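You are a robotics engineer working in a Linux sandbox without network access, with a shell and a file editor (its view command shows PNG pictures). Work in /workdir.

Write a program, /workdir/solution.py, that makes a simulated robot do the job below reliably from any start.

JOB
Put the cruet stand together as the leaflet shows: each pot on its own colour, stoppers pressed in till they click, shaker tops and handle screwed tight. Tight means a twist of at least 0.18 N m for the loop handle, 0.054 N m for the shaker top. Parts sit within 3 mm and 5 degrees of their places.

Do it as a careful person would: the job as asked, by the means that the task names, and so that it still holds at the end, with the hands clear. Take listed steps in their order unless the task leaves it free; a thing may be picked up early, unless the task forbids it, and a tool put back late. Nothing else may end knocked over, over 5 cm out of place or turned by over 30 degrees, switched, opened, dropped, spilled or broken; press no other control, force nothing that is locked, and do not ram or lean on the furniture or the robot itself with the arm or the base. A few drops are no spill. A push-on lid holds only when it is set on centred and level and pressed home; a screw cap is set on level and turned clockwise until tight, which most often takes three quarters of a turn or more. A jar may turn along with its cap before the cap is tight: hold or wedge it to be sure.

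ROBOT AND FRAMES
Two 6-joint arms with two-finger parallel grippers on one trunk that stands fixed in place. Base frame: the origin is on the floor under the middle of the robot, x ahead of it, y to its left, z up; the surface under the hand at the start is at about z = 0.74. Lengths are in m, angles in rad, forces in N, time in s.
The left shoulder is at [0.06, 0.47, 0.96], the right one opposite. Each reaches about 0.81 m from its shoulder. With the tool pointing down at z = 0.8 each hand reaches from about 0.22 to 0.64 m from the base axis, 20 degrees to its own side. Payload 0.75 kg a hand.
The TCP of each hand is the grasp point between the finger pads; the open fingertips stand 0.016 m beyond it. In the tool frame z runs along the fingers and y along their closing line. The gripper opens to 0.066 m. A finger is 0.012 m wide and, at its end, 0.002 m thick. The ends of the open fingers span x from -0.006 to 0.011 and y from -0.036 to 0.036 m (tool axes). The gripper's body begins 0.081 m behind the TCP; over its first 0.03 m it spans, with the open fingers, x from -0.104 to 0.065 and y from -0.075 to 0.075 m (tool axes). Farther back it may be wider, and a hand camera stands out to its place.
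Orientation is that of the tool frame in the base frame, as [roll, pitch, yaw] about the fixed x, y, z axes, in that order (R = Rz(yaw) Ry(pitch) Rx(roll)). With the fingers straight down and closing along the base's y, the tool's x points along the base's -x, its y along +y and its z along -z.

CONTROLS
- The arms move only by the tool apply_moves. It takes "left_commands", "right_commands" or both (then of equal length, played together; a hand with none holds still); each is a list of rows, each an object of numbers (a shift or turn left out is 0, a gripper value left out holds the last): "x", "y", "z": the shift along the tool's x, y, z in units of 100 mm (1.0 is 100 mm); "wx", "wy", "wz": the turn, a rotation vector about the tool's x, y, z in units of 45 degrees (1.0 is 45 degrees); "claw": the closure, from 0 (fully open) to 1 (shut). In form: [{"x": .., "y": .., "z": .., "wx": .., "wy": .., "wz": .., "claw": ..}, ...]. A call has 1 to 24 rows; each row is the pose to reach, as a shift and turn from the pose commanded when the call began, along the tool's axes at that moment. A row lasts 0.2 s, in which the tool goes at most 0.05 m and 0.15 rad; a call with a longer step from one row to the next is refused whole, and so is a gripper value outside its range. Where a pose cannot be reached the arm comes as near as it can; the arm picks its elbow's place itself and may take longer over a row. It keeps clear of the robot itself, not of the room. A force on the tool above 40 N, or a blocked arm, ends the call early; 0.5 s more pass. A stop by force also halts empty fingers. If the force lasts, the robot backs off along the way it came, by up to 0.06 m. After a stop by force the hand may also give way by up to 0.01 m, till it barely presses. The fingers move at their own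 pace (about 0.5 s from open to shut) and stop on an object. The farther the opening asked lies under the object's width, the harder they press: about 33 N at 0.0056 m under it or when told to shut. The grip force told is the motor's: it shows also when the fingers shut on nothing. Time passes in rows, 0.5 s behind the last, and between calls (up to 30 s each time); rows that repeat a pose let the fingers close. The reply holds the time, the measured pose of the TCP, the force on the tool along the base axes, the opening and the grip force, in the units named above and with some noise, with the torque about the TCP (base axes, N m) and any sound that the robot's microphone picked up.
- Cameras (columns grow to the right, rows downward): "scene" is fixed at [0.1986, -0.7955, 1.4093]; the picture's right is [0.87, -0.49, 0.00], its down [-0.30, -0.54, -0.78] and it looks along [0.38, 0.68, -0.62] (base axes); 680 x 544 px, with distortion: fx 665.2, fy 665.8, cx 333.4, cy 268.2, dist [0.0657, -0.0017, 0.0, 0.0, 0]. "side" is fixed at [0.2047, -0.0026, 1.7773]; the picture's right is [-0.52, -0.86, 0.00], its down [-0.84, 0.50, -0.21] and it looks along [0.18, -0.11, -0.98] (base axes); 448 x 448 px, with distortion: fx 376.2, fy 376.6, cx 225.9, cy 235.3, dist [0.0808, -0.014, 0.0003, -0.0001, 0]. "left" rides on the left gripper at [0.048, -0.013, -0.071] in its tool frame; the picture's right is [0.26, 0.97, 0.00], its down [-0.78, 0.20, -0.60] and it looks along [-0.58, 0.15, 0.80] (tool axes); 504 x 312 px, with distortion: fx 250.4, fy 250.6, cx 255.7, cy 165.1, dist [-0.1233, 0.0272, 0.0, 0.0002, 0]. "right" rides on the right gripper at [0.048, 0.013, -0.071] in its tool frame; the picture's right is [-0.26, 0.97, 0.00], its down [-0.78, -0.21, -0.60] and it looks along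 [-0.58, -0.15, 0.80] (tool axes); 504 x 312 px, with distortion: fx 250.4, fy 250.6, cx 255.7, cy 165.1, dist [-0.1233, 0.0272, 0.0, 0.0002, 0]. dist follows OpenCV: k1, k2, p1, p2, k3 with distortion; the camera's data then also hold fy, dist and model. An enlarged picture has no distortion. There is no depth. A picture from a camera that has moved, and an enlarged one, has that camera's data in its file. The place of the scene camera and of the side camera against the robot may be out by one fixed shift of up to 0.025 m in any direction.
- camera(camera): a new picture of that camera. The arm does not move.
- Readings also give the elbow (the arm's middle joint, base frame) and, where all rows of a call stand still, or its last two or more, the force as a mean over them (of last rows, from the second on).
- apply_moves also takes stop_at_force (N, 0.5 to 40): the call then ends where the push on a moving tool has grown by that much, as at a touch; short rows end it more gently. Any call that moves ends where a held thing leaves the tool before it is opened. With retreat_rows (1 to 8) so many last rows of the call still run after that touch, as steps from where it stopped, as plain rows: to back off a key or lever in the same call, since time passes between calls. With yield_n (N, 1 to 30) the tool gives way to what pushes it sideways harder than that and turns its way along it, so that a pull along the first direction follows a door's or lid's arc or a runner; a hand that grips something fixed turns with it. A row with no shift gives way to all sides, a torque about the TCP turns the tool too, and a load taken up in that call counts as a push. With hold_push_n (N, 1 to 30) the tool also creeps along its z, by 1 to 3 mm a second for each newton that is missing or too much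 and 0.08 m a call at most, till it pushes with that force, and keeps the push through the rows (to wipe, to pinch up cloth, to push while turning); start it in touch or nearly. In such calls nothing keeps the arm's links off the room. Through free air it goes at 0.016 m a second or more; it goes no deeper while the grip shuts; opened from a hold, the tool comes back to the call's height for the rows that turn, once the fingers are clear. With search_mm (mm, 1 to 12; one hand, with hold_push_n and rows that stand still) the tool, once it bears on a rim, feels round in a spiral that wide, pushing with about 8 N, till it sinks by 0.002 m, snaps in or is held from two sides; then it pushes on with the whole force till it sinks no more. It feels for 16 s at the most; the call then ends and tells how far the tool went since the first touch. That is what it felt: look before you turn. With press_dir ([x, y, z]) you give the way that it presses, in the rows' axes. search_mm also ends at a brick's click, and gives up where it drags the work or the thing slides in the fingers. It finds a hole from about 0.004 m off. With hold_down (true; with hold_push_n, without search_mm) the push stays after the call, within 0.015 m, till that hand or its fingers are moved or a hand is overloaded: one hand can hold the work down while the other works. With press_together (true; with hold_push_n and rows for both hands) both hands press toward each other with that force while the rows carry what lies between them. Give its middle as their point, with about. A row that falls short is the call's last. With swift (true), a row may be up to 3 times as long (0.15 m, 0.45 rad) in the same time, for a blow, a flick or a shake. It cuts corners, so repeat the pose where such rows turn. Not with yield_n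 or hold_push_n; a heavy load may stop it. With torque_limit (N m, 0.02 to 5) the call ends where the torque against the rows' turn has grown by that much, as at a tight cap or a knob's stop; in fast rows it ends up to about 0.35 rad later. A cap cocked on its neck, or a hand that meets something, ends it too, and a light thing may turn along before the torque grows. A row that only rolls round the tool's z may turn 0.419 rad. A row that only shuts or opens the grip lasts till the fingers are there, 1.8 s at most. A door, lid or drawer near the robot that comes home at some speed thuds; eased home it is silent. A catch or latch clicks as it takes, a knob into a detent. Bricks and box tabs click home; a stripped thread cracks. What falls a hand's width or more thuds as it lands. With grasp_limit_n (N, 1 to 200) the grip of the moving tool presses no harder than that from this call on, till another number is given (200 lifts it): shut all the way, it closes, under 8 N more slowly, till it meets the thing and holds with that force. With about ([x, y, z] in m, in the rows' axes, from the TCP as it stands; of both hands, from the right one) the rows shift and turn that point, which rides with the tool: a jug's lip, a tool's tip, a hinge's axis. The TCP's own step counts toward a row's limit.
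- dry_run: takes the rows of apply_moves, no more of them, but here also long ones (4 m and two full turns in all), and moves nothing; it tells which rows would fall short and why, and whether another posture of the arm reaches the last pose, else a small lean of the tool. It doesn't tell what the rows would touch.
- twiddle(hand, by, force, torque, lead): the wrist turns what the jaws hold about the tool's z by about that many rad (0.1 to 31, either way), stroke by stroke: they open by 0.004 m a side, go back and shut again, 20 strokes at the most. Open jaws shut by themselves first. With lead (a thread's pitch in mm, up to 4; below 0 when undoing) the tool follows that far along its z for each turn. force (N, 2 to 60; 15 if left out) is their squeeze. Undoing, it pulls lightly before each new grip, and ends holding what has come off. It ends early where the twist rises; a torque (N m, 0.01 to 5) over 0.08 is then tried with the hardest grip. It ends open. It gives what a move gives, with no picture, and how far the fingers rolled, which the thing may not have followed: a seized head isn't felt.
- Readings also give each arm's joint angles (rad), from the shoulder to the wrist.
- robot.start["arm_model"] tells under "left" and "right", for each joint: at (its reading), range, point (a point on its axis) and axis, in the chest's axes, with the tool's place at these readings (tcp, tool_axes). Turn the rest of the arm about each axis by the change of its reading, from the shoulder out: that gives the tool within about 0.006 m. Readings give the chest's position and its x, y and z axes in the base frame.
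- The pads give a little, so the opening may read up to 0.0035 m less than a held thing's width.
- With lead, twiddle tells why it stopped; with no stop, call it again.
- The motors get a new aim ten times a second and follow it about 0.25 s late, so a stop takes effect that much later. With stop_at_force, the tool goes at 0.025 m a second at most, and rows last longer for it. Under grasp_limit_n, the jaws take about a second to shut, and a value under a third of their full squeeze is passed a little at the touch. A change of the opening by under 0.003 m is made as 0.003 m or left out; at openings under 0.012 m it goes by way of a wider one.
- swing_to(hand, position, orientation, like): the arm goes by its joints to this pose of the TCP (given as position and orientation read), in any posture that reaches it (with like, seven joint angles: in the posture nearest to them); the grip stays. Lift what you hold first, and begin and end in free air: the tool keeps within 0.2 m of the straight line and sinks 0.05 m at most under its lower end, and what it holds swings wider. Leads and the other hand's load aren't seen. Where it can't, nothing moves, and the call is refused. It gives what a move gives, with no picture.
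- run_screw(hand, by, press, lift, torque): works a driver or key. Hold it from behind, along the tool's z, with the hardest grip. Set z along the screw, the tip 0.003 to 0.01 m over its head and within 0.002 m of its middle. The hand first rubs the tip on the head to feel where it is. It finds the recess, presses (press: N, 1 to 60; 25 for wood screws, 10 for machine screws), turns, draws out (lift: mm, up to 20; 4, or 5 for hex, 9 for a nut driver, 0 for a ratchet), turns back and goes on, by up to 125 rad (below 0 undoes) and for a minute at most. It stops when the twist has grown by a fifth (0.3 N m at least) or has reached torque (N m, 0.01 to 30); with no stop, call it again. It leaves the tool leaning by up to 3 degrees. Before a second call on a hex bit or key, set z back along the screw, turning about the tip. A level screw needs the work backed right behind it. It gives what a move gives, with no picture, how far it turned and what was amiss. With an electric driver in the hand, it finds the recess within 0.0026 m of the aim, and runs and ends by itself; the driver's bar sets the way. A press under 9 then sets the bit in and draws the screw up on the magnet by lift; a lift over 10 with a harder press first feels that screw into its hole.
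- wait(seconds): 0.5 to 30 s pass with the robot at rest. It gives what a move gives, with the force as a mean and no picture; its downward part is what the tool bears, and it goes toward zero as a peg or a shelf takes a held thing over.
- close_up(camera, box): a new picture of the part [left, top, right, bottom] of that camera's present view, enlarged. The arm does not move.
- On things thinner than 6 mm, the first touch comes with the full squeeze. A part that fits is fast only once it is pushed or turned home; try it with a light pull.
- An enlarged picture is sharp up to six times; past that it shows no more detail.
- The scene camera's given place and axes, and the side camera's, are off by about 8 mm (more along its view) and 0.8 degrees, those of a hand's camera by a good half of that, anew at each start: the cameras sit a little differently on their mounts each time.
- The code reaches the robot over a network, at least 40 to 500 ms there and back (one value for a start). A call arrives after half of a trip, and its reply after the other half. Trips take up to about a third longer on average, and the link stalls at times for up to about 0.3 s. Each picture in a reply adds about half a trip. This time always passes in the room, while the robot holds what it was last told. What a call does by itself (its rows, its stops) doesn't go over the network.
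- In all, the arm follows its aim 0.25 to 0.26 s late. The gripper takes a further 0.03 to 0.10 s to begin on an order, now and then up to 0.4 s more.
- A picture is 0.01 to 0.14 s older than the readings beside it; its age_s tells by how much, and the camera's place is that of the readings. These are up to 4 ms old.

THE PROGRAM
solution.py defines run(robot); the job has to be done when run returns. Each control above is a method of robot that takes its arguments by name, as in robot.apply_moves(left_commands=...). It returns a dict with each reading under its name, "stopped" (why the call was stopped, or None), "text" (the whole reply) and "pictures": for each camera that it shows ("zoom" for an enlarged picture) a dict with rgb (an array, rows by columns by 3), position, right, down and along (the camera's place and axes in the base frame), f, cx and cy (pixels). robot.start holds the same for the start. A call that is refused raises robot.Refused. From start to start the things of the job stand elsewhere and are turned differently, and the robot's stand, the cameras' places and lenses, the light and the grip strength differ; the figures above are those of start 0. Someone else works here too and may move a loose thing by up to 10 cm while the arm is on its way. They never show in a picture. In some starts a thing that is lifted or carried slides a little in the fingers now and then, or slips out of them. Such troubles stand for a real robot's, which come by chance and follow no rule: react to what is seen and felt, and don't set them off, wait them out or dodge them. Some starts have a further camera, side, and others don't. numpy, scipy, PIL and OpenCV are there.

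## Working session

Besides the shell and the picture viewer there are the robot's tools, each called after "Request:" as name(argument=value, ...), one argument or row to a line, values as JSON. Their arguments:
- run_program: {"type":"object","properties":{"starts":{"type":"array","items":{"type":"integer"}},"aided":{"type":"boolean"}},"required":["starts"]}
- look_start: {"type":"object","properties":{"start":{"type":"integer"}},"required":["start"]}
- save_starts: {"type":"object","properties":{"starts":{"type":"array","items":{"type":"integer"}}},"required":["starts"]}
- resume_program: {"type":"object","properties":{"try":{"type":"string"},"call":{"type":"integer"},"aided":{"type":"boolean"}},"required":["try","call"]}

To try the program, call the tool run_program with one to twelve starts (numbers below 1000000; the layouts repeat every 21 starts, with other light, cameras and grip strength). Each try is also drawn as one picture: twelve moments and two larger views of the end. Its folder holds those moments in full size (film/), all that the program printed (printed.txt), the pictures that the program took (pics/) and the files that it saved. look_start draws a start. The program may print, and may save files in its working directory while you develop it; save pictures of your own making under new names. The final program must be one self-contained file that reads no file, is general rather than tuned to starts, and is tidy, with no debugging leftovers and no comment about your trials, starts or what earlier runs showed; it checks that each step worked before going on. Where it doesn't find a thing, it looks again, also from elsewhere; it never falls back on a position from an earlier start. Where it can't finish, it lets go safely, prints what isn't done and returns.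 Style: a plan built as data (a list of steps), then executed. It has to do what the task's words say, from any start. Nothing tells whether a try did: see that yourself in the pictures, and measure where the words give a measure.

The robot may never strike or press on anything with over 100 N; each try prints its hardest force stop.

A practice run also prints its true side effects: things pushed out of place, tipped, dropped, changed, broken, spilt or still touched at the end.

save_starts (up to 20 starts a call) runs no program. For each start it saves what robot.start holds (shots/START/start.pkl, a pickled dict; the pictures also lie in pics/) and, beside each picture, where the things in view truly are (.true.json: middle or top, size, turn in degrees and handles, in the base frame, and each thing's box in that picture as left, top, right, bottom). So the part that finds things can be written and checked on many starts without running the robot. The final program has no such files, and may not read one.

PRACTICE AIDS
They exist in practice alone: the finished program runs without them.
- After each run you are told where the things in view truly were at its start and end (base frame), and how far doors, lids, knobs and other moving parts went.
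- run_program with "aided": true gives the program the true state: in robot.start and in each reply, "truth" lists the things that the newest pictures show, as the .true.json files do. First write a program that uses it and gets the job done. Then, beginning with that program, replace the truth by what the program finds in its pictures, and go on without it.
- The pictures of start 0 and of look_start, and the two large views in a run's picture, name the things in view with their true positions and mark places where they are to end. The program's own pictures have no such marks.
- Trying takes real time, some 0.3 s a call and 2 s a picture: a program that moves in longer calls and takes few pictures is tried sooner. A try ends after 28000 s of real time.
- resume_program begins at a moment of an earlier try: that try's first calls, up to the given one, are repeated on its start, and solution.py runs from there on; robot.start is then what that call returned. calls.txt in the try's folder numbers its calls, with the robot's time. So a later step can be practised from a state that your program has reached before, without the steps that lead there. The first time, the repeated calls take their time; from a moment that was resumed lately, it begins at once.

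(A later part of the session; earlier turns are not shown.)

```bash
cd /workdir && cat src/g_hands.py
```

```text
from f_bench import *

# Height at which each kind is gripped and its width there, in mm.
GRIP = {'base': (35, 8), 'collar': (20, 20), 'gallery': (16.5, 21), 'cruet': (100, 22), 'stopper': (25.5, 20),
        'shaker': (47.5, 36), 'top': (9.5, 36), 'crock': (47.5, 36), 'liner': (50, 36), 'lid': (20.5, 14),
        'handle': (80, 13)}
AZIMUTHS = np.arange(36) * 10 * DEG
TILTS, DEPTHS = (grid.ravel() for grid in np.meshgrid(np.arange(-165, 181, 15) * DEG, (7 * MM, 3.5 * MM)))
# Grips that are shallow, slanted, or leave the camera looking along the table, are less exact.
AWKWARD = ((7 * MM - DEPTHS) / (4 * MM) + (TILTS / (70 * DEG)) ** 2
           + np.clip((np.abs(TILTS + 35 * DEG) - 40 * DEG) / (25 * DEG), 0, 1.7) ** 2)
PROBES = [np.zeros(3)] + [np.array(around(i, 2.2 * MM)) for i in (0, 3, 1, 4, 2, 5)]


def log(*a):
    pass


def width(thing):
    return GRIP[thing.kind][1] * MM


def grip_point(thing):
    return GRIP[thing.kind][0] * MM * EZ


@functools.lru_cache(None)
def grasps(thing):
    """Tool poses in the thing's frame by way and azimuth, and which of them keep the hand off the thing."""
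    tools = tool_pose(grip_point(thing), AZIMUTHS, TILTS[:, None]) @ pose(
        (-1.2 * MM, 0, -0.016) + DEPTHS[:, None, None] * EZ)
    skin, _ = hand_skin(width(thing) + 2 * MM)
    return tools, room(carry(tools, skin), 0, thing.shape.solids, 2 * MM) > -0.5 * MM


def graspable(tools):
    return (tools[..., 2, 2] < 0.05) & (np.abs(tools[..., 2, 1]) < 0.2)


class Hands(Bench):
    """Picking things up and putting them down."""

    def handling(self, thing, T, opening):
        """What it costs each arm to have its fingers round the thing at T, by way and azimuth."""
        tools, usable = grasps(thing)
        tools, solids = T @ tools, self.solids(thing)
        usable = usable & graspable(tools)
        cost = np.full((2,) + usable.shape, np.inf)
        for k, arm in enumerate(self.arms):
            cost[k][usable] = burden(arm, tools[usable], width(thing) + opening, solids)
        return cost

    def spots(self, thing, near, count, keep_out=()):
        """Free places on the table, the nearest ones first."""
        radius = np.hypot(*thing.shape.points[:, :2].T).max() if lean(thing.pose) < 0.3 else thing.shape.radius
        places = self.free_table(radius + 0.012)
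        posts = places[:, None] + np.array([5, 25, 60])[:, None] * MM * EZ
        free = room(posts, radius, np.vstack([self.solids(thing), *keep_out]), radius + 0.05)
        cost = np.where(free > 0.014, np.linalg.norm(places - near, axis=1) - 3 * free, np.inf)
        chosen = []
        while len(chosen) < count and np.isfinite(cost).any():
            chosen.append(places[cost.argmin()])
            cost[np.linalg.norm(places - chosen[-1], axis=1) < 0.055] = np.inf
        return chosen

    def plan(self, thing, goal, keep_out=()):
        """The first leg of the cheapest way to the goal: arm, grasp, and the stop on the table, if any.

        goal is a pose, or else the arm that is to have the thing within easy reach."""
        def leg(picks, puts, keyed=False):
            cost = picks + (puts if keyed else puts.min(2, keepdims=True)) + AWKWARD[:, None]
            return cost.min(), np.unravel_index(cost.argmin(), cost.shape)

        def outcome(index, stop):
            return self.arms[index[0]], grasps(thing)[0][index[1:]], stop

        start = self.handling(thing, thing.pose, 0.014)
        if isinstance(goal, Arm):
            end, near = np.full(start.shape, 2.0), thing.middle
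            end[self.arms.index(goal)], best, first = 0, np.inf, None
        else:
            end, near = self.handling(thing, goal, 0.006), (0.38, 0.3 * goal[1, 3], TABLE)
            best, index = leg(start, end)
            if thing.kind == 'gallery' and leg(start, end, True)[0] < best + 1.5:
                best, index = leg(start, end, True)
            first = outcome(index, None)
        log('plan', thing.name, 'direct %.1f' % best, 'pick %.1f put %.1f' % (start.min(), end.min()))
        if best > 6.5 and np.isfinite(start).any() and np.isfinite(end).any():
            rests = sorted(thing.shape.rests(), key=lambda rest: abs(lean(rest) - lean(thing.pose)))
            rests = [rest for rest in rests if lean(rest) > 0.3 or thing.kind not in ('stopper', 'handle')]
            for rest in rests:
                turns = np.arange(8) * np.pi / 4 if 0.3 < lean(rest) < 2.8 else [heading(thing.pose[:3, 0])]
                for stop in [pose(spot, EZ * turn) @ rest for spot in self.spots(thing, near, 8, keep_out) for turn in turns]:
                    there = self.handling(thing, stop, 0.014)
                    cost, index = leg(start, there, thing.kind == 'handle')
                    cost += 3.5 + min(leg(there, end)[0], 20 + 5 * lean(rest))
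                    if cost < best:
                        best, first = cost, outcome(index, stop)
                if best < 15:
                    break
            log('  staged %.1f' % best, first and first[2] is not None and first[2][:3, 3])
        if not np.isfinite(best):
            raise Trouble('the %s cannot be taken where it lies or brought to its place' % thing.name)
        return first

    def measure(self, arm, thing, doubt, reach, view=None):
        view = view or self.photo(arm, carry(thing.pose, thing.shape.skin), reach)
        shape = thing.shape.polished() if thing.kind == 'handle' else thing.shape
        others = self.others(arm, thing)
        found = slide(view, shape, [thing.pose], doubt, reach, others)
        start = found[0][1] if found else thing.pose
        fit = Fit(view, shape, start, doubt, others, thing.pose, 1.5 * MM)
        self.robot.note('fit', name=thing.name, pose=fit.pose, prior=thing.pose, errors=arm.errors.copy(), q=arm.reading, gap=arm.gap, side=arm.side, others=[(t.kind, t.pose) for t in self.standing(thing)], shiny=shape.shiny)
        log('measure', thing.name, 'sup %.2f share %.2f' % (fit.support, fit.share), (fit.pose - thing.pose)[:3, 3] * 1e3, gap_between(thing.pose, fit.pose)[3:] / DEG)
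        return fit

    def backed_off(self, arm, tool, distance=0.06):
        """The tool drawn back along its fingers."""
        for share in (1, 0.7, 0.4):
            back = tool @ pose(-distance * share * EZ)
            if ease(arm.solve(back)) > -0.03:
                break
        return back

    def take(self, thing, arm, grasp):
        """Look at the thing from close by and shut the fingers on it."""
        self.make_way(arm)
        arm.jaws(width(thing) + 0.016)
        self.go(arm, arm.solve(self.backed_off(arm, thing.pose @ grasp)))
        lying = lean(thing.pose) > 0.3
        doubt = leeway(thing.pose, pose(thing.middle), (3, 3, 1 if lying else 0.7), (2, 2, 6) if lying else (0.3, 0.3, 2))
        fit = self.measure(arm, thing, doubt, 8 * MM)
        if fit.support < 0.4:
            raise Lost(thing)
        thing.pose = fit.pose
        tool = thing.pose @ grasp
        arm.line(tool @ pose(-0.016 * EZ))
        arm.settle(tool @ pose(-0.016 * EZ), (0, 0, 0.01), 2 * MM, 2)
        arm.line(tool, step=0.01)
        miss = arm.settle(tool, (0, 0, 0.01), 1.2 * MM, 2)
        arm.jaws(0)
        hold = np.linalg.inv(arm.tool) @ thing.pose
        log('take', thing.name, arm.side, 'miss', miss * 1e3, 'gap %.1f' % (arm.gap * 1e3), 'at', carry(hold, grip_point(thing)[None])[0] * 1e3, 'tilt %.0f' % (180 - lean(grasp) / DEG), 'q', arm.q / DEG)
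        if not -4 * MM < arm.gap - width(thing) < 2 * MM:
            arm.jaws(width(thing) + 0.016)
            arm.line(self.backed_off(arm, arm.tool))
            raise Lost(thing)
        # The pads centre the thing between them and lay its axis along their faces.
        point = carry(hold, grip_point(thing)[None])[0]
        arm.load = thing
        arm.hold = pose(point * (1, 0, 1), np.cross(hold[:3, 2], hold[:3, 2] * (1, 0, 1))) @ pose(-point) @ hold

    def in_hand(self, arm):
        thing = arm.load
        view = self.photo(arm, carry(arm.tool @ arm.hold, thing.shape.skin), 4 * MM)
        thing.pose = view.tool @ arm.hold
        pinch = view.tool @ pose(carry(arm.hold, grip_point(thing)[None])[0])
        turns = 3 if thing.kind in ('gallery', 'handle') else 0.7
        fit = self.measure(arm, thing, leeway(thing.pose, pinch, (1.2, 0.8, 1.2), (0.7, 2, turns)), 3 * MM, view)
        if fit.support > 0.4:
            arm.hold = np.linalg.inv(view.tool) @ fit.pose
        return fit

    def best_turn(self, arm, seat):
        """The turn about its own axis with which the held thing is best set at seat."""
        thing = arm.load
        angles = AZIMUTHS[::18] if thing.kind == 'handle' and lean(seat) > 0.3 else AZIMUTHS
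        turns = spin(EZ, angles)
        tools = seat @ turns @ np.linalg.inv(arm.hold)
        cost = burden(arm, tools, width(thing) + 0.006, self.solids()) + np.where(graspable(tools), 0, 30)
        if thing.kind == 'gallery':
            cost += 1.5 * (angles > 0) + 0.3 * np.abs(wrap(angles))
        if not np.isfinite(cost).any():
            raise Trouble('the %s cannot be set down the way it is held' % thing.name)
        return turns[cost.argmin()]

    def hover(self, arm, seat, height):
        for extra in (height, 0.7 * height, 0.4 * height):
            q = arm.solve(raised(seat @ np.linalg.inv(arm.hold), extra))
            if ease(q) > -0.05:
                break
        self.go(arm, q)

    def set_down(self, arm, stop):
        stop = stop @ self.best_turn(arm, stop)
        self.hover(arm, stop, 0.03)
        self.in_hand(arm)
        goal = stop @ np.linalg.inv(arm.hold)
        arm.line(raised(goal, 0.006))
        arm.line(raised(goal, -0.003), step=0.004)
        self.let_go(arm, raised(arm.tool @ arm.hold, (stop - arm.tool @ arm.hold)[2, 3]))

    def insert(self, arm):
        """Lower the held thing into its place, feeling for the way in if it does not go at once."""
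        thing = arm.load
        turn = self.best_turn(arm, thing.seat)
        self.hover(arm, thing.mouth @ turn, 0.05)
        guide = thing.guide
        loose = guide.kind not in ('base', 'gallery')
        doubt = leeway(guide.pose, pose(guide.pose[:3, 3]), (1.5, 1.5, 0.7), (1.2, 1.2, 1) if loose else (0.3, 0.3, 2))
        fit = self.measure(arm, guide, doubt, 3 * MM)
        if fit.support > 0.4:
            guide.pose = fit.pose
        self.in_hand(arm)
        back, foot = turn @ np.linalg.inv(arm.hold), arm.hold[:3, 3]
        bite = min(thing.entry, 0.008)
        for probe in PROBES:
            aim = pose(probe) @ thing.mouth @ back
            arm.line(raised(aim, 0.009))
            arm.settle(raised(aim, 0.008), foot, 1 * MM, 2)
            arm.line(raised(aim, 0.003), step=0.004)
            miss = arm.settle(raised(aim, 0.003), foot, 0.7 * MM, 2)
            arm.line(raised(aim, -bite - 0.001), step=0.004)
            sunk = (aim - arm.tool)[2, 3]
            log('probe', probe * 1e3, 'miss', miss * 1e3, 'at', (arm.tool @ arm.hold - thing.mouth)[:3, 3] * 1e3, arm.force)
            if sunk > 0.5 * bite:
                break
            arm.relax()
        else:
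            arm.line(raised(aim, 0.02))
            raise Trouble('the %s does not go in' % thing.name)
        goal = pose(((arm.tool @ arm.hold - thing.mouth)[:3, 3] * (0.5, 0.5, 0))) @ thing.seat @ back
        if thing.entry > 0.02:
            arm.line(raised(goal, 0.012), step=0.008, pressed=True)
            log('  half', (arm.tool @ arm.hold - thing.seat)[:3, 3] * 1e3, arm.force)
        arm.line(raised(goal, -0.002), step=0.004, pressed=True)
        arm.press(goal, 6)
        log('  down', (arm.tool @ arm.hold - thing.seat)[:3, 3] * 1e3, arm.force)
        if (arm.tool @ arm.hold - thing.seat)[2, 3] > 0.004:
            arm.relax()
            arm.line(raised(aim, 0.02))
            raise Trouble('the %s does not go down' % thing.name)
        return thing.seat @ turn

    def let_go(self, arm, T):
        """Open the fingers, draw back and see where the thing has stayed."""
        thing, arm.load = arm.load, None
        arm.relax()
        arm.jaws(width(thing) + 0.008)
        thing.pose = T
        arm.line(self.backed_off(arm, arm.tool))
        lying = lean(T) > 0.3
        fit = self.measure(arm, thing, leeway(T, pose(thing.middle), (3, 3, 1.5), (2, 2, 6 if lying else 2)), 4 * MM)
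        if fit.support < 0.4:
            raise Lost(thing)
        thing.pose = fit.pose

    def fetch(self, thing, goal, keep_out=()):
        """Get the thing into a hand that can bring it to goal, by way of the table if need be."""
        for _ in range(4):
            arm, grasp, stop = self.plan(thing, goal, keep_out)
            self.take(thing, arm, grasp)
            arm.line(raised(arm.tool, 0.02))
            if stop is not None:
                self.set_down(arm, stop)
            if stop is None or isinstance(goal, Arm):
                return arm
        raise Trouble('the %s cannot be brought to its place' % thing.name)

    def align(self, thing):
        """Turn the gallery on the post till its rings stand over their wells."""
        for _ in range(5):
            angle = gap_between(thing.pose, thing.seat)[5]
            log('align', angle / DEG)
            if abs(angle) < 1.5 * DEG:
                return
            cost = self.handling(thing, thing.pose, 0.014) + self.handling(thing, thing.seat, 0.006) + 3 * AWKWARD[:, None]
            index = np.unravel_index(cost.argmin(), cost.shape)
            arm = self.arms[index[0]]
            self.take(thing, arm, grasps(thing)[0][index[1:]])
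            start, angle = arm.tool, gap_between(thing.pose, thing.seat)[5]
            turns = np.linspace(0, angle, int(abs(angle) / 0.1) + 2)[1:]
            arm.follow(arm.solve(thing.pose @ spin(EZ, turns) @ np.linalg.inv(thing.pose) @ start), 0.01)
            self.let_go(arm, thing.pose @ spin(EZ, gap_between(thing.pose, arm.tool @ arm.hold)[5]))
        raise Trouble('the gallery does not line up with the wells')

    def click(self, thing):
        """Press a stopper home with the shut fingertips."""
        crown = carry(thing.pose, 0.035 * EZ[None])[0]
        tilts = np.arange(-30, 31, 10)[:, None] * DEG
        tools = tool_pose(crown, AZIMUTHS, tilts) @ pose((-0.002, 0, -0.016))
        cost = np.array([burden(arm, tools, 0, self.solids(thing)) + (tilts / (12 * DEG)) ** 2 for arm in self.arms])
        index = np.unravel_index(cost.argmin(), cost.shape)
        arm, goal = self.arms[index[0]], tools[index[1:]]
        self.make_way(arm)
        arm.jaws(0)
        self.go(arm, arm.solve(raised(goal, 0.025)))
        arm.line(raised(goal, 0.008))
        arm.settle(raised(goal, 0.005), (0, 0, 0.016), 1 * MM, 2)
        arm.line(raised(goal, -0.002), step=0.004)
        heard = False
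        for newtons in range(8, 45, 6):
            stopped = arm.press(goal, newtons)
            heard = 'heard' in arm.reply['text']
            log('  press', newtons, gap_between(goal, arm.tool) / np.repeat([MM, DEG], 3), arm.force, heard, stopped)
            if heard or stopped:
                break
        arm.relax()
        arm.line(raised(goal, 0.03))
        return heard

    def drag(self, goal):
        base = self.base
        shift = pose(np.append(goal - base.pose[:2, 3], 0))
        cost = self.handling(base, base.pose, 0.012) + self.handling(base, shift @ base.pose, 0.012) + (TILTS[:, None] / 0.7) ** 2 + (DEPTHS[:, None] < 5 * MM) * 5
        index = np.unravel_index(cost.argmin(), cost.shape)
        arm = self.arms[index[0]]
        self.take(base, arm, grasps(base)[0][index[1:]])
        end = raised(shift @ arm.tool, 0.003)
        aim = end
        for k in range(3):
            stopped = arm.line(aim, step=0.008, pressed=k > 0)
            log('  drag', (end - arm.tool)[:3, 3] * 1e3, arm.force, stopped, arm.gap * 1e3)
            aim = pose((end - arm.tool)[:3, 3] * (1, 1, 0)) @ aim
            if stopped or np.linalg.norm((end - arm.tool)[:2, 3]) < 4 * MM:
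                break
        arm.relax()
        base.pose = pose(((arm.tool @ arm.hold) - base.pose)[:3, 3] * (1, 1, 0)) @ base.pose
        arm.load = None
        arm.jaws(0.03)
        arm.line(self.backed_off(arm, arm.tool, 0.08))
        view = self.photo(arm, carry(base.pose, base.shape.skin), 0.01)
        doubt = leeway(base.pose, base.pose, (10, 10, 0.3), (0.1, 0.1, 3))
        found = slide(view, base.shape, base.pose @ spin(EZ, np.arange(-44, 45, 4) * DEG), doubt, 0.015, self.others(arm, base))
        log('  found', [(round(s, 2), round(gap_between(base.pose, T)[5] / DEG)) for s, T in found[:3]])
        base.pose = found[0][1]
        base.pose = self.measure(arm, base, doubt, 2 * MM, view).pose
```

```bash
cd /workdir && cat dev/xp.py dev/rec.py dev/dv.py dev/fits.py dev/calls.py dev/st.py; cat solution.py; cat dev/DIM.json
```

```text
"""dev harness: truth-initialised bench"""
import sys,os; sys.path[:0]=['/workdir/src','/workdir/dev']
from f_bench import *; from rec import Rec
import pickle,time
np.set_printoptions(precision=2,suppress=True,linewidth=220)
START=int(os.getcwd().split('start')[-1]) if 'start' in os.getcwd() else -1
NAMES={'cruet base':'base','spacer collar':'collar','ring gallery':'gallery','mustard crock':'crock','mustard liner':'liner','mustard lid':'lid','loop handle':'handle','shaker top':'first top'}
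_log=None
def log(*a):
    global _log
    _log=_log or open('log.txt','a'); print(*a,file=_log,flush=True)
def layout_truth(s):
    import dv,rec
    L=rec.read(dv.RUNS[21+s%21]); truth={}
    for l in L:
        for t in l[2].get('truth',[]): truth[NAMES.get(t['name'],t['name'])]=t
    return truth
KINDS={n:k for n,k,c in KIT}
def tpose(t): return pose([*t['centre'][:2],TABLE],[0,0,(t['yaw']+90)*DEG])
def calibrate(b,T0):
    spot=Spot(T0,[.05,.05,.0003,.002,.002,.2]); sh=SHAPES['base']; views=[]; base=T0[:3,3]+[0,0,.017]
    for a in b.arms:
        a.line(raised(a.tool,max(0,1.02-a.tool[2,3])),.04); a.follow(station(a,*PARKED))
    for a in b.arms:
        Q,cost=b.viewpoints(a,base,.3,4000); T=a.place(Q); Q=Q[(T[:,2,3]>.9)&(T[:,0,3]<base[0]-.03)&(np.abs(Q[:,3])<1.4)]
        pick=[int(Q[:,5].argmax())]
        while len(pick)<6: pick.append(int(np.linalg.norm((Q[:,None]-Q[pick])*[3,1,1,1.5,1.5,1],axis=2).min(1).argmax()))
        up=lambda q:q-[0,.25,0,0,0,0]
        for k,i in enumerate(sorted(pick,key=lambda i:Q[i,5]*(1 if a.side=='left' else -1))):
            a.follow([up(a.q),up(Q[i]),Q[i]],rest=1); k=min(k,3)
            v=b.photo(a,carry(spot.pose,sh.skin),(.04,.025,.012,.008)[k]); views.append(v)
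            spread=np.repeat([[.02,.06],[.012,.04],[.006,.02],[.004,.012]][k],3)
            ray=np.linalg.inv(spot.pose)[:3,:3]@unit(spot.pose[:3,3]-v.eye)
            c=slide(v,sh,[spot.pose@pose(turn=ray*x) for x in ((-.07,0,.07) if k<2 else (0,))],np.diag((spread*[1,1,1,.01,.01,.01])**2),.04)
            C=np.diag(spread**2); f=Fit(v,sh,c[0][1],C,reach=5*MM); f=Fit(v,sh,f.pose,C,prior=c[0][1]); b.rig.add(spot,f); b.rig.solve()
        a.follow([up(a.q),station(a,*PARKED)])
    for it in range(2):
        b.rig.sights=[]
        for v in views:
            f=Fit(v.refresh(),sh,spot.pose,np.diag(np.repeat([.004,.012],3)**2),reach=2*MM); b.rig.add(spot,f)
        b.rig.solve()
    log('cal misfit',b.rig.misfit,'err',(spot.pose-T0)[:3,3]*1e3); b.base.pose=spot.pose
def truth_bench(robot):
    r=Rec(robot); b=Bench(r); tr=layout_truth(START); b.truth=tr
    calibrate(b,tpose(tr['base']))
    for n,t in tr.items():
        if n in b.things and n!='base' and t['tilt']==0: b.things[n].pose=tpose(t)
    return b
import g_hands; from g_hands import *
def log(*a):
    global _log
    _log=_log or open('log.txt','a'); print('[%d %.0f]'%(REC[0].n,REC[0].clock) if REC else '',*a,file=_log,flush=True)
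g_hands.log=log; REC=[]
def save(b,tag):
    r=b.robot; b.robot=None
    for a in b.arms: a.robot=None
    shapes={t.name:t.shape for t in b.things.values()}
    for t in b.things.values(): t.shape=None
    pickle.dump(b,open(f'state_{r.n}.pkl','wb')); b.robot=r; log('STATE',tag)
    for a in b.arms: a.robot=r
    for t in b.things.values(): t.shape=shapes[t.name]
def load(robot,run,n):
    b=pickle.load(open(f'/workdir/runs/{run}_start{START}/state_{n}.pkl','rb')); r=Rec(robot); r.n=n; REC[:]=[r]; b.robot=r
    for a in b.arms: a.robot=r
    for t in b.things.values(): t.shape=SHAPES[t.kind]
    return b
def truth_bench(robot,cls=Hands):
    r=Rec(robot); REC[:]=[r]; b=cls(r); tr=layout_truth(START); b.truth=tr
    calibrate(b,tpose(tr['base']))
    for n,t in tr.items():
        if n in b.things and n!='base' and t['tilt']==0: b.things[n].pose=tpose(t)
    b.obstacles+=[rod((780,y,740),(860,y,940),25) for y in range(-500,500,40)]
    return b
def retruth(b,name):
    r=b.robot.camera(camera='scene'); T={NAMES.get(t['name'],t['name']):t for t in r['truth']}
    log('truth',name,T.get(name) and [T[name][k] for k in ('centre','yaw','tilt')])
    return T.get(name)
def lying(t,kind):
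    mid={'stopper':17.5,'handle':71}[kind]
    return pose(t['centre'])@spin(EZ,(t['yaw']-90)*DEG)@spin(EY,t['tilt']*DEG)@pose((0,0,-mid*MM))
def said(a): return [x for x in a.reply['text'].split('\n') if not x.startswith(('left','right','chest','clock','stopped'))]
def hover(b,arm,seat,entry,host):
    thing=arm.load; width=GRIP[thing.kind][1]*MM; turns=spin(EZ,AZIMUTHS)
    cost=burden(arm,seat@turns@np.linalg.inv(arm.hold),width+.006,b.solids()); seat=seat@turns[cost.argmin()]
    b.go(arm,arm.solve(raised(seat@np.linalg.inv(arm.hold),entry+.03))); arm.line(raised(seat@np.linalg.inv(arm.hold),entry+.012)); b.in_hand(arm)
    fit=b.measure(arm,host,np.array([.003,.003,.001,.015,.015,.02 if host.kind=='base' else .001]),4*MM)
    if fit.support>.4: seat,host.pose=fit.pose@np.linalg.inv(host.pose)@seat,fit.pose
    goal=seat@np.linalg.inv(arm.hold); arm.line(raised(goal,entry+.005)); log('hover',cost.min(),arm.settle(raised(goal,entry+.003),arm.hold[:3,3])*1e3); return seat
def steps(arm,seat,hs):
    goal=seat@np.linalg.inv(arm.hold)
    for h in hs:
        arm.line(raised(goal,h*MM),step=.004,pressed=True); log('   cmd',h,(arm.tool@arm.hold-seat)[:3,3]*1e3,arm.force,said(arm))

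SEATS={'collar':('base','base',(0,0,12),62),'gallery':('base','base',(0,0,42),32),'liner':('crock','crock',(0,0,10),42),'lid':('liner','liner',(0,0,44.6),6.4),
 'first top':('salt shaker','salt shaker',(0,0,58),3),'second top':('pepper shaker','pepper shaker',(0,0,58),3),'handle':('base','base',(0,0,68),6)}
def seats(b):
    for n,t in b.things.items():
        if t.kind in('cruet','shaker','crock'): h=('base','gallery',np.add(around(WELLS.index(t.colour)),(0,0,12)),37.5)
        elif t.kind=='stopper': h=(n.replace('stopper','cruet'),)*2+((0,0,98),10)
        elif n in SEATS: h=SEATS[n]
        else: continue
        t.host,t.guide,t.socket,t.entry=b.things[h[0]],b.things[h[1]],np.array(h[2])*MM,h[3]*MM
def free_table(self,radius):
    g=np.stack(np.meshgrid(np.arange(.3+radius,.62,.015),np.arange(-.42,.25,.015),TABLE),-1).reshape(-1,3); return g
Hands.free_table=free_table
_follow=Arm.follow
def follow(self,path,*a,**k):
    q0,s0=self.reading,self.slack.copy(); out=_follow(self,path,*a,**k)
    if hasattr(self.robot,'note'): self.robot.note('move',side=self.side,q0=q0,s0=s0,sent=self.sent,s1=self.slack.copy(),q1=self.reading,pressed=k.get('pressed',False),load=self.load and self.load.name,n=len(np.reshape(path,(-1,6))))
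    return out
Arm.follow=follow
"""recording proxy + log reader"""
import pickle, time, numpy as np, cv2
def _pack(r):
    r=dict(r)
    if r.get('pictures'):
        r['pictures']={k:dict(p,rgb=cv2.imencode('.png',p['rgb'],[cv2.IMWRITE_PNG_COMPRESSION,1])[1].tobytes()) for k,p in r['pictures'].items()}
    return r
def unpack(r):
    r=dict(r)
    if r.get('pictures'):
        r['pictures']={k:dict(p,rgb=cv2.imdecode(np.frombuffer(p['rgb'],np.uint8),1)) for k,p in r['pictures'].items()}
    return r
class Rec:
    def __init__(s,robot):
        s._r=robot; s.start=robot.start; s.Refused=robot.Refused; s._f=open('rec.pkl','wb'); s.n=0; s.truth=robot.start.get('truth'); s.clock=0
        pickle.dump(('start',{},_pack(robot.start)),s._f)
    def note(s,tag,**k): pickle.dump(('note',dict(k,tag=tag),{}),s._f); s._f.flush()
    def __getattr__(s,name):
        def f(**k):
            try: r=getattr(s._r,name)(**k)
            except s.Refused as e:
                pickle.dump((name,k,{'refused':str(e)}),s._f); s._f.flush(); raise
            s.n+=1; s.clock=r.get('clock',s.clock); s.truth=r.get('truth',s.truth)
            pickle.dump((name,k,_pack(r)),s._f); s._f.flush(); return r
        return f
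def read(run):
    import glob
    f=open(glob.glob(f'/workdir/runs/{run}/rec.pkl')[0],'rb'); out=[]
    while True:
        try: out.append(pickle.load(f))
        except Exception: return out
import sys; sys.path[:0]=['/workdir/src','/workdir/dev']
from d_view import *; import rec; from mont import mont
np.set_printoptions(precision=2,suppress=True,linewidth=220)
RUNS={s:f'009_start{s}' if s<32 else f'010_start{s}' for s in range(21,42)}
def dataset(s):
    L=rec.read(RUNS[s]); st=L[0][2]; arms={h:Arm(type('R',(),dict(start=st)),h) for h in SHOULDER}; rig=Rig(list(arms.values())); out={'survey':[],'cal':[]}
    for i,l in enumerate(L):
        if l[0]=='note' and l[1]['tag'] in out:
            n=l[1]; pics=[list(rec.unpack(m[2])['pictures'].values())[0] for m in L[i+1:i+(6 if n['tag']=='survey' else 3)]]
            a=arms[n['side']]; a.reading=n['q']; a.gap=n['gap']; out[n['tag']].append([View(p,a) for p in pics])
    truth={}
    for l in L:
        for t in l[2].get('truth',[]): truth[(t['name'],round(t['centre'][0],2),round(t['centre'][1],2))]=t
    return rig,out,list(truth.values())
def draw(view,items,scale=1,others=(),blind=True):
    im=view.rgb[:,:,::-1].copy()
    if blind: im[cv2.morphologyEx(view.blind,cv2.MORPH_GRADIENT,np.ones((2,2)))>0]=(0,200,255)
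    im=cv2.resize(im,None,fx=scale,fy=scale,interpolation=cv2.INTER_CUBIC)
    for shape,T in items:
        P,_=view.outline(shape,T,others)
        for u in (view.project(carry(T,P))+.5)*scale-.5:
            if abs(u).max()<1e4: cv2.circle(im,tuple(int(round(a*8)) for a in u),6,(255,0,255),-1,cv2.LINE_AA,3)
    return im
def closeups(run):
    L=rec.read(run); st=rec.unpack(L[0][2]); out=[]
    for i,l in enumerate(L):
        if l[0]=='note' and l[1]['tag']=='close':
            n=l[1]; a=Arm(type('R',(),dict(start=st)),n['side']); a.errors=n['errors']+(run[:3]=='011')*.0007*np.eye(15)[8]; a.reading=n['q']; a.gap=n['gap']
            out.append((n['name'],View(rec.unpack(L[i+1][2])['pictures']['zoom'],a)))
    return out
def fitto(im,w=400):
    k=w/max(im.shape[:2]); return cv2.resize(im,None,fx=k,fy=k,interpolation=cv2.INTER_AREA if k<1 else cv2.INTER_CUBIC)
"""fits.py run first count : montage of logged fits"""
from dv import *
def fits(run):
    L=rec.read(run); out=[]; pic=None
    for i,l in enumerate(L):
        if l[0]=='close_up': pic=l[2]; n_call=i
        if l[0]=='note' and l[1]['tag']=='fit': out.append((l[1],pic))
    return out
def view_of(n,pic):
    p=rec.unpack(pic)['pictures']['zoom']; a=Arm.__new__(Arm); a.side=n['side']; a.errors=n['errors']; a.reading=n['q']; a.gap=n['gap']; a.told_mount=n.get('told'); 
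    if a.told_mount is None: a.told_mount=np.linalg.inv(forward(SHOULDER[a.side],a.reading)[0])@camera_frame(p)
    return View(p,a)
if __name__=='__main__':
    import xp
    F=fits(sys.argv[1]); sel=sys.argv[2:]; idx=[]
    for s in sel:
        if s[0].isdigit() or s[0]=='-': idx+=list(range(len(F)))[slice(*[int(x) if x else None for x in s.split(':')])] if ':' in s else [int(s)]
        else: idx+=[i for i,(n,p) in enumerate(F) if s in n['name']]
    ims=[]
    for i in idx[:16]:
        n,pic=F[i]; v=view_of(n,pic); sh=SHAPES[xp.KINDS.get(n['name'],n['name'])]; sh=sh.polished() if n.get('shiny') else sh
        ims.append(draw(v,[(sh,n['pose'])],1,[(SHAPES[k],T) for k,T in n['others']]))
    mont(ims,3 if len(ims)<13 else 4,'tmp/m.png',['%d %s'%(i,F[i][0]['name']) for i in idx[:16]],scale=1 if len(ims)<13 else .8); print(len(F))
from dv import *
L=[l for l in rec.read(sys.argv[1]) if l[0]!='note']; n0=int(sys.argv[4]) if len(sys.argv)>4 else 0
for i in range(int(sys.argv[2]),int(sys.argv[3])):
    if i-n0>=len(L): break
    name,k,r=L[i-n0]
    if name in('close_up','camera'): continue
    h='left' if 'left_commands' in k or k.get('hand')=='left' else 'right'; rows=k.get(h+'_commands',[{}]); last=rows[-1]
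    print(i,name[:5],h[0],len(rows),np.array([last.get(c,0) for c in 'xyz'])*100,'wz %.0f'%(last.get('wz',0)*45),{a:b for a,b in k.items() if 'comm' not in a},'p',np.array(r[h+'_position'])*1e3,'F',r[h+'_force'],'M',r[h+'_torque'],'g %.1f'%(r[h+'_finger_gap']*1e3),r['stopped'] or '',[x for x in r['text'].split('\n') if not x.startswith(('left','right','chest','clock','stopped'))])
from dv import *
S=[l[1] for l in rec.read(sys.argv[1]) if l[0]=='note' and l[1]['tag']=='step']; n=len(S)//2
im=np.full((520,1560,3),255,np.uint8); cols=[(0,0,0),(0,0,255),(0,160,0),(160,160,160),(255,0,0),(200,0,200)]
for h in (0,1):
    T=S[h*n:(h+1)*n]; cmd=np.cumsum([s['d'] for s in T],0)/DEG; q=np.array([[s['q1'],s['q2']] for s in T])/DEG-T[0]['q0']/DEG; y0=260*h+160
    cv2.line(im,(0,y0),(1560,y0),(220,220,220))
    for j in (0,1,2,3,4):
        cv2.polylines(im,[np.array([(30*i+10*k+5,y0-60*q[i,k,j]) for i in range(n) for k in (0,1)],np.int32)],False,cols[j],1,cv2.LINE_AA)
        if j in (1,2,4):
            for i in range(n): cv2.circle(im,(30*i+10,int(y0-60*cmd[i,j])),2,cols[j],-1)
cv2.imwrite('tmp/m.png',im)
import sys; sys.path[:0]=['/workdir/src','/workdir/dev']
from xp import *
def run(robot):
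    r=Rec(robot); REC[:]=[r]; b=Hands(r); a=b.arms[0]
    for st in ((.72,30,1.0,45,0),(.53,30,1.0,0,0)):
        a.follow(station(a,*st)); a.call('wait',seconds=1); c=a.aim(a.reading,a.slack); out=[]
        def go(d,n=1):
            nonlocal c
            q0=a.reading; a.rows(gap_between(a.place(c),a.place(np.linspace(c,c+d,n+1)[1:]))); q1=a.reading; a.call('wait',seconds=1); c=c+d
            r.note('step',d=d,q0=q0,q1=q1,q2=a.reading,c=c)
        for k in range(3): go(np.zeros(6))
        for j in (1,2,4):
            for d in [.3]*7+[-.3]*9: go(np.eye(6)[j]*d*DEG)
{"base": {"R": 85.45, "h": 12, "c": 1, "rp": 4.03, "H": 74, "dr": 0.08, "w": 1.3, "zf": 14, "hr": 2.0}, "gallery": {"dr": 0.3, "w": 2.35, "h": 7.5, "ci": 0.58, "co": 0.2, "rh": 10.5, "hh": 4.57, "hc": 0.8, "ch": 0.8, "sw": 2.79, "sh": 7}, "collar": {"r": 10.0, "c": 0.85, "h": 4.6, "hc": 1.3}, "cruet": {"r": 21.07, "c": 0.8, "z1": 69, "z2": 91.6, "rn": 10.95, "cn": 0.6, "h": 7.1, "hc": 0.9}, "shaker": {"r": 18.07, "c": 1.2, "z1": 51.8, "z2": 52.6, "rs": 17.2, "rn": 14.3, "cn": 1, "h": 11.1, "hc": 0.3, "H": 61}, "crock": {"r": 18.07, "c": 1.01, "cn": 0.29, "h": 14.75, "hc": 0.73}, "liner": {"r": 14.1, "c": 1.26, "z1": 42, "rf": 18, "cn": 0.4, "h": 11, "hc": 1.14}, "lid": {"rs": 10.22, "z1": 6.4, "r": 18.07, "z2": 8.9, "z3": 10.98, "rk0": 5.28, "z4": 14.3, "rk": 7.11, "z5": 23.4, "rt": 3.7}, "top": {"r": 18.05, "z1": 10.15, "r2": 15.63, "z2": 16.4, "r3": 10.08}, "stopper": {"rp": 6.35, "c": 1.45, "z1": 11.08, "z2": 14.82, "rf": 10.44, "rw": 7.09, "cf": 0.71, "rh": 10.02, "z3": 20.1, "z4": 30.09, "rt": 6.2}, "handle": {"rf": 12.18, "c": 0.2, "z1": 5.01, "r1": 8.48, "r2": 6.55, "z2": 96.92, "rt": 4.42, "R": 20.95, "zc": 117.16}}
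```

View /workdir/start0/pics/000_scene.png

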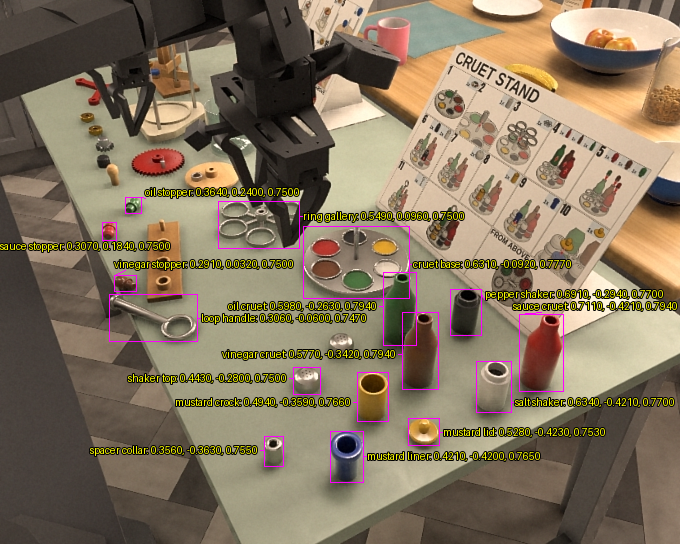

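```bash
cd /workdir && ls runs runs/016_start60 && cat runs/016_start60/log.txt | cut -c1-200 | head -150
```

```text
runs:
003_start0
004_start2
004_start23
004_start5
005_start2
005_start20
005_start3
005_start7
006_start18
006_start2
006_start5
007_start1
007_start11
008_start0
009_start21
009_start22
009_start23
009_start24
009_start25
009_start26
009_start27
009_start28
009_start29
009_start30
009_start31
010_start32
010_start33
010_start34
010_start35
010_start36
010_start37
010_start38
010_start39
010_start40
010_start41
011_start42
011_start45
011_start54
012_start60
012_start63
013_start60
013_start63
014_start60
014_start63
015_start63
016_start60
016_start63
016_start81
016_start84
017_start63

runs/016_start60:
calls.txt
film
film.png
log.txt
pics
printed.txt
rec.pkl
solution.py
state_137.pkl
state_229.pkl
state_326.pkl
state_412.pkl
state_64.pkl
[50 116] cal misfit [2.56 2.4  3.02 1.91 2.14 3.01 2.25 0.82 3.83 4.65 0.55 4.04] err [ 0.8  -0.7  -0.06]
[54 124] measure base sup 0.62 share 0.58 [-0.71 -0.42  0.86] [-0.08 -0.21  0.04]
[58 128] take base right miss [0.67 0.26 0.04] gap 7.7 at [ 1.17 -0.14  8.64] tilt 15 q [47.02 47.16 71.21 -5.78 47.35 21.74]
[59 130]   drag [ 0.26 -2.41  3.37] [ 6.4  7.8 -6.8] None 7.7
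[64 135]   found [(0.61, 16), (0.56, -44), (0.53, 20)]
[64 135] measure base sup 0.65 share 0.66 [0.12 0.11 0.  ] [-0.02 -0.02  0.39]
[64 135] STATE dragged
[64 135] plan collar direct 1.0 pick 0.4 put 0.2
[68 142] measure collar sup 0.44 share 1.00 [2.46 1.44 0.  ] [ 0.04 -0.08 -0.02]
[71 146] take collar right miss [-0.99  0.07  0.96] gap 18.2 at [-0.18  0.14  7.35] tilt 30 q [  38.56   56.31   61.06  -21.48   36.56 -140.37]
[75 150] measure base sup 0.74 share 0.42 [ 0.19  0.92 -0.15] [ 0.06 -0.06 -0.21]
[77 151] measure collar sup 0.48 share 0.15 [-1.72  1.34  1.39] [-0.35 -0.68  0.  ]
[83 157] probe [0. 0. 0.] miss [-0.01 -0.43  0.62] at [-0.41  0.28 -8.6 ] [0.4 0.8 1.1]
[84 159]   half [-0.24  0.88 13.9 ] [0.6 0.1 1.8]
[86 162]   down [-0.56  0.58  1.23] [ 0.8 -0.1  5.8]
[91 166] measure collar sup 0.84 share 0.85 [-0.45  0.1   1.43] [-0.22  0.34 -0.03]
[91 166] SEAT collar [-0.45  0.1   1.43] 0.3345859851420582
[92 166] truth collar [[0.43, -0.086, 0.767], -83.0, 0]
[92 166] plan gallery direct 1.3 pick 0.2 put 0.1
[98 179] measure gallery sup 0.61 share 0.82 [-0.96  0.75  0.43] [-0.07  0.05  0.2 ]
[101 183] take gallery left miss [0.33 0.98 0.42] gap 20.8 at [0.27 0.3  7.75] tilt 30 q [ -19.27   46.98   81.93  -39.01   36.64 -102.7 ]
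[107 198] measure base sup 0.69 share 0.45 [ 0.04  0.11 -0.26] [ 0.02  0.02 -0.1 ]
[109 199] measure gallery sup 0.66 share 0.63 [-0.17 -0.13  1.03] [ 0.44  0.38 -0.87]
[112 203] probe [0. 0. 0.] miss [ 0.3  -0.13 -0.71] at [-0.49  0.3  -7.21] [ 0.3 -1.2 -0.1]
[113 204]   half [-0.58  0.67 12.31] [ 0.5  0.1 -0.2]
[115 207]   down [-0.55 -0.33  1.09] [0.9 0.7 4.3]
[120 211] measure gallery sup 0.65 share 0.81 [ 0.26 -0.17  0.65] [-0.49  0.02 -1.29]
[120 211] SEAT gallery [ 0.26 -0.17  0.65] 0.2754749117027089
[121 211] truth gallery [[0.431, -0.086, 0.792], -67.0, 0]
[121 211] align 81.28957029387477
[127 226] measure gallery sup 0.60 share 0.71 [-0.24 -0.64  0.48] [-0.01  0.   -0.27]
[131 230] take gallery right miss [-0.03 -0.8  -0.48] gap 20.8 at [ 1.01 -0.75  8.4 ] tilt 0 q [46.11 46.01 66.94 -0.3  66.91 43.06]
[137 238] measure gallery sup 0.63 share 0.67 [ 1.01 -1.04  1.41] [ 0.63 -0.98 -0.32]
[137 238] align 0.4100368011132099
[137 238] STATE gallery
[137 238] plan vinegar cruet direct 0.3 pick 0.1 put 0.1
[141 243] measure vinegar cruet sup 0.64 share 0.90 [ 0.44 -1.65  0.47] [-0.13 -0.08 -0.07]
[146 249] take vinegar cruet right miss [-0.13  0.7   1.6 ] gap 20.5 at [1.99 0.12 7.66] tilt 15 q [26.68 40.67 70.19 -1.57 54.44  5.28]
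[150 253] measure gallery sup 0.68 share 0.27 [-0.49 -0.64 -0.3 ] [ 0.09 -0.01 -0.06]
[152 255] measure vinegar cruet sup 0.57 share 0.63 [-1.19  0.04  0.92] [-0.42  0.08 -0.01]
[159 262] probe [0. 0. 0.] miss [0.09 0.19 1.08] at [ 0.21  0.57 -6.99] [0.7 0.6 0.4]
[160 263]   half [ 1.74 -1.54 12.97] [ 0.9  1.  -0.4]
[162 265]   down [ 0.09 -0.62  1.51] [-0.9 -2.1  5.6]
[167 270] measure vinegar cruet sup 0.66 share 0.80 [ 1.64 -1.65  1.25] [-0.04 -0.01 -0.18]
[167 270] SEAT vinegar cruet [ 1.64 -1.65  1.25] 0.23452640875622968
[168 270] truth vinegar cruet [[0.417, -0.032, 0.806], 164.0, 0]
[168 270] plan oil cruet direct 0.8 pick 0.2 put 0.1
[173 281] measure oil cruet sup 0.77 share 1.00 [0.47 0.73 1.21] [-0.24 -0.23 -0.41]
[177 285] take oil cruet left miss [-0.   -0.17  0.92] gap 21.4 at [-0.02 -0.19  8.35] tilt 30 q [ -32.09   51.24   54.87  -18.16   48.41 -143.88]
[182 298] measure gallery sup 0.70 share 0.70 [-0.2   2.13 -0.22] [-0.02 -0.06 -0.83]
[184 300] measure oil cruet sup 0.75 share 0.76 [ 0.16 -0.13  1.01] [ 0.12  0.   -0.02]
[189 305] probe [0. 0. 0.] miss [0.35 0.01 0.41] at [ 0.27  0.17 -8.  ] [0.1 0.  0.1]
[190 306]   half [ 0.85 -0.31 14.16] [ 0.  -1.2  0.6]
[192 309]   down [ 1.58 -0.94  2.19] [0.8 0.2 8.5]
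[197 313] measure oil cruet sup 0.87 share 1.00 [ 0.56 -0.35  1.85] [-0.01 -0.45 -0.35]
[197 313] SEAT oil cruet [ 0.56 -0.35  1.85] 0.3652727921267843
[198 313] truth oil cruet [[0.377, -0.072, 0.806], 135.0, 0]
[198 313] plan sauce cruet direct 0.4 pick 0.0 put 0.1
[204 326] measure sauce cruet sup 0.79 share 1.00 [ 1.16 -0.68  1.2 ] [-0.11  0.02  0.26]
[207 330] take sauce cruet right miss [-0.36 -0.34  0.18] gap 20.5 at [ 0.97 -0.25  8.42] tilt 15 q [22.68 36.46 77.87 15.96 69.23 73.22]
[211 334] measure gallery sup 0.57 share 0.24 [1.68 0.35 0.53] [0.02 0.07 0.72]
[213 336] measure sauce cruet sup 0.85 share 0.69 [-0.33 -0.78  0.42] [-0.01 -0.39 -0.01]
[220 343] probe [0. 0. 0.] miss [ 0.08  0.17 -1.09] at [ 0.82 -0.3  -4.57] [-1.4 -0.3  3.8]
[221 345]   half [ 1.99 -2.15 13.89] [1.2 1.  0.8]
[223 347]   down [ 1.32 -0.68  1.78] [ 0.2 -1.5  6. ]
[228 351] measure sauce cruet sup 0.81 share 1.00 [ 1.16 -0.91  1.86] [ 0.79 -0.46 -0.1 ]
[228 351] SEAT sauce cruet [ 1.16 -0.91  1.86] 0.6880673638987443
[229 351] truth sauce cruet [[0.47, -0.047, 0.806], 123.0, 1]
[229 351] STATE cruets
[229 351] plan oil stopper direct 1.9 pick 0.1 put 0.1
[234 362] measure oil stopper sup 0.80 share 1.00 [ 3.29 -0.03  0.02] [-7.24 -1.09 -0.47]
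[237 366] take oil stopper left miss [-0.36  0.74 -0.68] gap 18.2 at [4.84 1.85 9.16] tilt 75 q [-43.61  37.22  98.41 -13.72  30.1   36.23]
[242 374] measure oil cruet sup 0.82 share 0.50 [ 0.68  0.61 -0.25] [-0.   -0.08 -0.  ]
[244 375] measure oil stopper sup 0.87 share 0.62 [ 0.11  2.59 -1.34] [-0.02  1.1   0.05]
[251 382] probe [0. 0. 0.] miss [-0.36  0.01  0.42] at [-0.12  0.39 -7.12] [-2.8  3.2  0.3]
[253 384]   down [-0.67 -0.11 -0.36] [-2.8  2.5  6.3]
[258 389] measure oil stopper sup 0.87 share 0.80 [ 0.19 -0.14 -0.58] [0.33 0.01 0.04]
[258 389] SEAT oil stopper [ 0.19 -0.14 -0.58] 0.17867434768918675
[259 389] truth oil stopper [[0.377, -0.071, 0.868], 69.0, 0]
[267 403]   press 8 [1.24 1.18 1.86 0.2  0.22 0.01] [-1.6 -2.7  9.7] False None
[268 404]   press 14 [ 0.89  1.34  2.88 -0.03  0.22 -0.01] [-0.6 -2.8 16.3] True None
[270 406] plan salt shaker direct 1.8 pick 0.1 put 0.9
[274 411] measure salt shaker sup 0.77 share 1.00 [-0.04 -0.42  0.82] [ 0.02  0.31 -0.17]
[277 415] take salt shaker right miss [-0.31 -0.13 -0.27] gap 34.9 at [ 1.13 -0.23 12.17] tilt 0 q [20.4  38.68 82.74  0.37 58.73  3.53]
[281 421] measure gallery sup 0.61 share 0.51 [-0.16 -1.65  0.14] [-0.07 -0.02 -0.4 ]
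[283 423] measure salt shaker sup 0.72 share 0.85 [ 0.14 -0.38  0.89] [-0.12 -0.23 -0.03]
[287 427] probe [0. 0. 0.] miss [-0.33  0.34 -0.04] at [-0.7   0.24 -8.87] [0.8 0.6 1. ]
[288 429]   half [-1.   -0.52 12.66] [0.4 0.8 1.2]
[290 431]   down [-1.09 -0.5   2.56] [ 0.5 -0.9 10.2]
[295 435] measure salt shaker sup 0.68 share 0.88 [ 1.24 -0.09  1.48] [0.32 0.3  0.05]
[295 435] SEAT salt shaker [ 1.24 -0.09  1.48] 0.3378632063993082
[296 435] truth salt shaker [[0.39, -0.125, 0.782], 5.0, 0]
[296 435] plan pepper shaker direct 1.8 pick 0.0 put 0.8
[300 440] measure pepper shaker sup 0.59 share 1.00 [ 1.29 -1.2   1.11] [ 0.02 -0.25  0.36]
[304 445] take pepper shaker right miss [ 0.01 -0.61  0.35] gap 34.6 at [ 2.62  1.25 12.05] tilt 0 q [ 48.72  18.03 120.87   0.74  40.79  -5.27]
[308 451] measure gallery sup 0.57 share 0.44 [-1.23 -0.15 -0.26] [-0.05  0.03  0.5 ]
[310 452] measure pepper shaker sup 0.74 share 0.84 [-0.02  0.75  1.02] [ 0.21 -0.24 -0.07]
[317 458] probe [0. 0. 0.] miss [ 0.56 -0.62  0.14] at [-0.82  0.54 -7.66] [0.6 0.9 1.4]
[318 460]   half [-0.27 -1.8  12.58] [2.  1.2 0.6]
[320 462]   down [ 0.06 -0.72  1.46] [ 4.1  0.8 11. ]
[325 467] measure pepper shaker sup 0.70 share 0.90 [-0.06 -2.25  0.91] [ 0.84 -0.46  0.21]
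[325 467] SEAT pepper shaker [-0.06 -2.25  0.91] 0.8711177882573035
[326 467] truth pepper shaker [[0.484, -0.102, 0.782], 65.0, 0]
[326 467] STATE shakers
[326 467] plan crock direct 1.6 pick 0.1 put 0.6
[330 473] measure crock sup 0.86 share 1.00 [ 1.13 -0.86  1.96] [0.24 0.19 0.11]
[335 478] take crock right miss [-0.07 -0.21  0.61] gap 34.2 at [ 1.03 -1.13 12.1 ] tilt 0 q [ 54.54  27.84 102.88   0.47  49.3  -25.57]
[339 482] measure gallery sup 0.54 share 0.28 [-0.29  0.03 -0.08] [-0.04  0.01  0.2 ]
[341 484] measure crock sup 0.85 share 0.83 [-1.13 -0.04  1.1 ] [ 0.69  0.49 -0.03]
[348 491] probe [0. 0. 0.] miss [0.78 1.04 0.81] at [-0.69  0.78 -8.43] [-1.6 -0.8  0.6]
[349 492]   half [ 1.07  0.38 14.97] [ 0.9 -1.2  1. ]
[351 494]   down [0.14 0.26 2.18] [ 1.1 -0.1  5. ]
[356 498] measure crock sup 0.79 share 0.88 [ 1.   -0.76  1.55] [-0.24  0.8  -0.39]
[356 498] SEAT crock [ 1.   -0.76  1.55] 0.7336878814692956
[357 498] truth crock [[0.445, -0.14, 0.778], -65.0, 0]
[357 498] plan liner direct 1.4 pick 0.2 put 0.4
[361 505] measure liner sup 0.81 share 1.00 [ 0.13 -0.59  1.04] [0.06 0.02 0.18]
[364 509] take liner right miss [-0.34 -0.45  1.01] gap 34.2 at [-0.77  0.68  7.99] tilt 30 q [  29.19   52.56   61.84  -21.71   40.4  -137.79]
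[369 519] measure crock sup 0.00 share 0.00 [0. 0. 0.] [ 0. -0. -0.]
[371 520] measure liner sup 0.82 share 0.88 [ 0.47 -0.07  0.82] [-0.3   0.11 -0.  ]
[378 528] probe [0. 0. 0.] miss [-1.67 -1.69 -1.82] at [-0.92  0.25 -9.26] [0.  0.1 1. ]
[379 529]   half [-1.33  0.08 12.62] [0.1 0.5 1.3]
[381 532]   down [-1.82  0.19 -0.33] [ 1.8 -0.7  7.1]
[386 536] measure liner sup 0.88 share 0.86 [-0.48  1.42  0.06] [-0.6   0.57  0.47]
[386 536] SEAT liner [-0.48  1.42  0.06] 0.1144386488817127
[387 536] truth liner [[0.445, -0.139, 0.787], 75.0, 0]
[387 536] plan lid direct 0.4 pick 0.1 put 0.1
[391 543] measure lid sup 0.87 share 1.00 [ 0.54 -0.83  0.94] [-0.14  0.15  0.06]
[394 546] take lid right miss [-0.04  0.36  0.78] gap 12.5 at [1.22 0.36 7.73] tilt 0 q [ 31.95  30.88 105.61   0.27  43.21   4.04]
[398 550] measure liner sup 0.89 share 0.53 [-0.64 -0.14  0.24] [-0.2  -0.8   0.01]
[400 551] measure lid sup 0.92 share 0.27 [-0.36  0.03  1.23] [ 0.    0.02 -0.04]
[404 556] probe [0. 0. 0.] miss [-0.15  0.37 -0.09] at [ 0.17 -0.34 -6.71] [ 0.6 -0.3  3.9]
[406 558]   down [ 0.01 -0.18 -0.51] [-1.3  0.4 10.6]
[411 562] measure lid sup 0.88 share 0.83 [ 0.96 -0.35 -1.35] [ 0.08  1.03 -0.  ]
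[411 562] SEAT lid [ 0.96 -0.35 -1.35] 0.7752830707988726
[412 562] truth lid [[0.445, -0.14, 0.819], 105.0, 0]
[412 562] STATE lid
```

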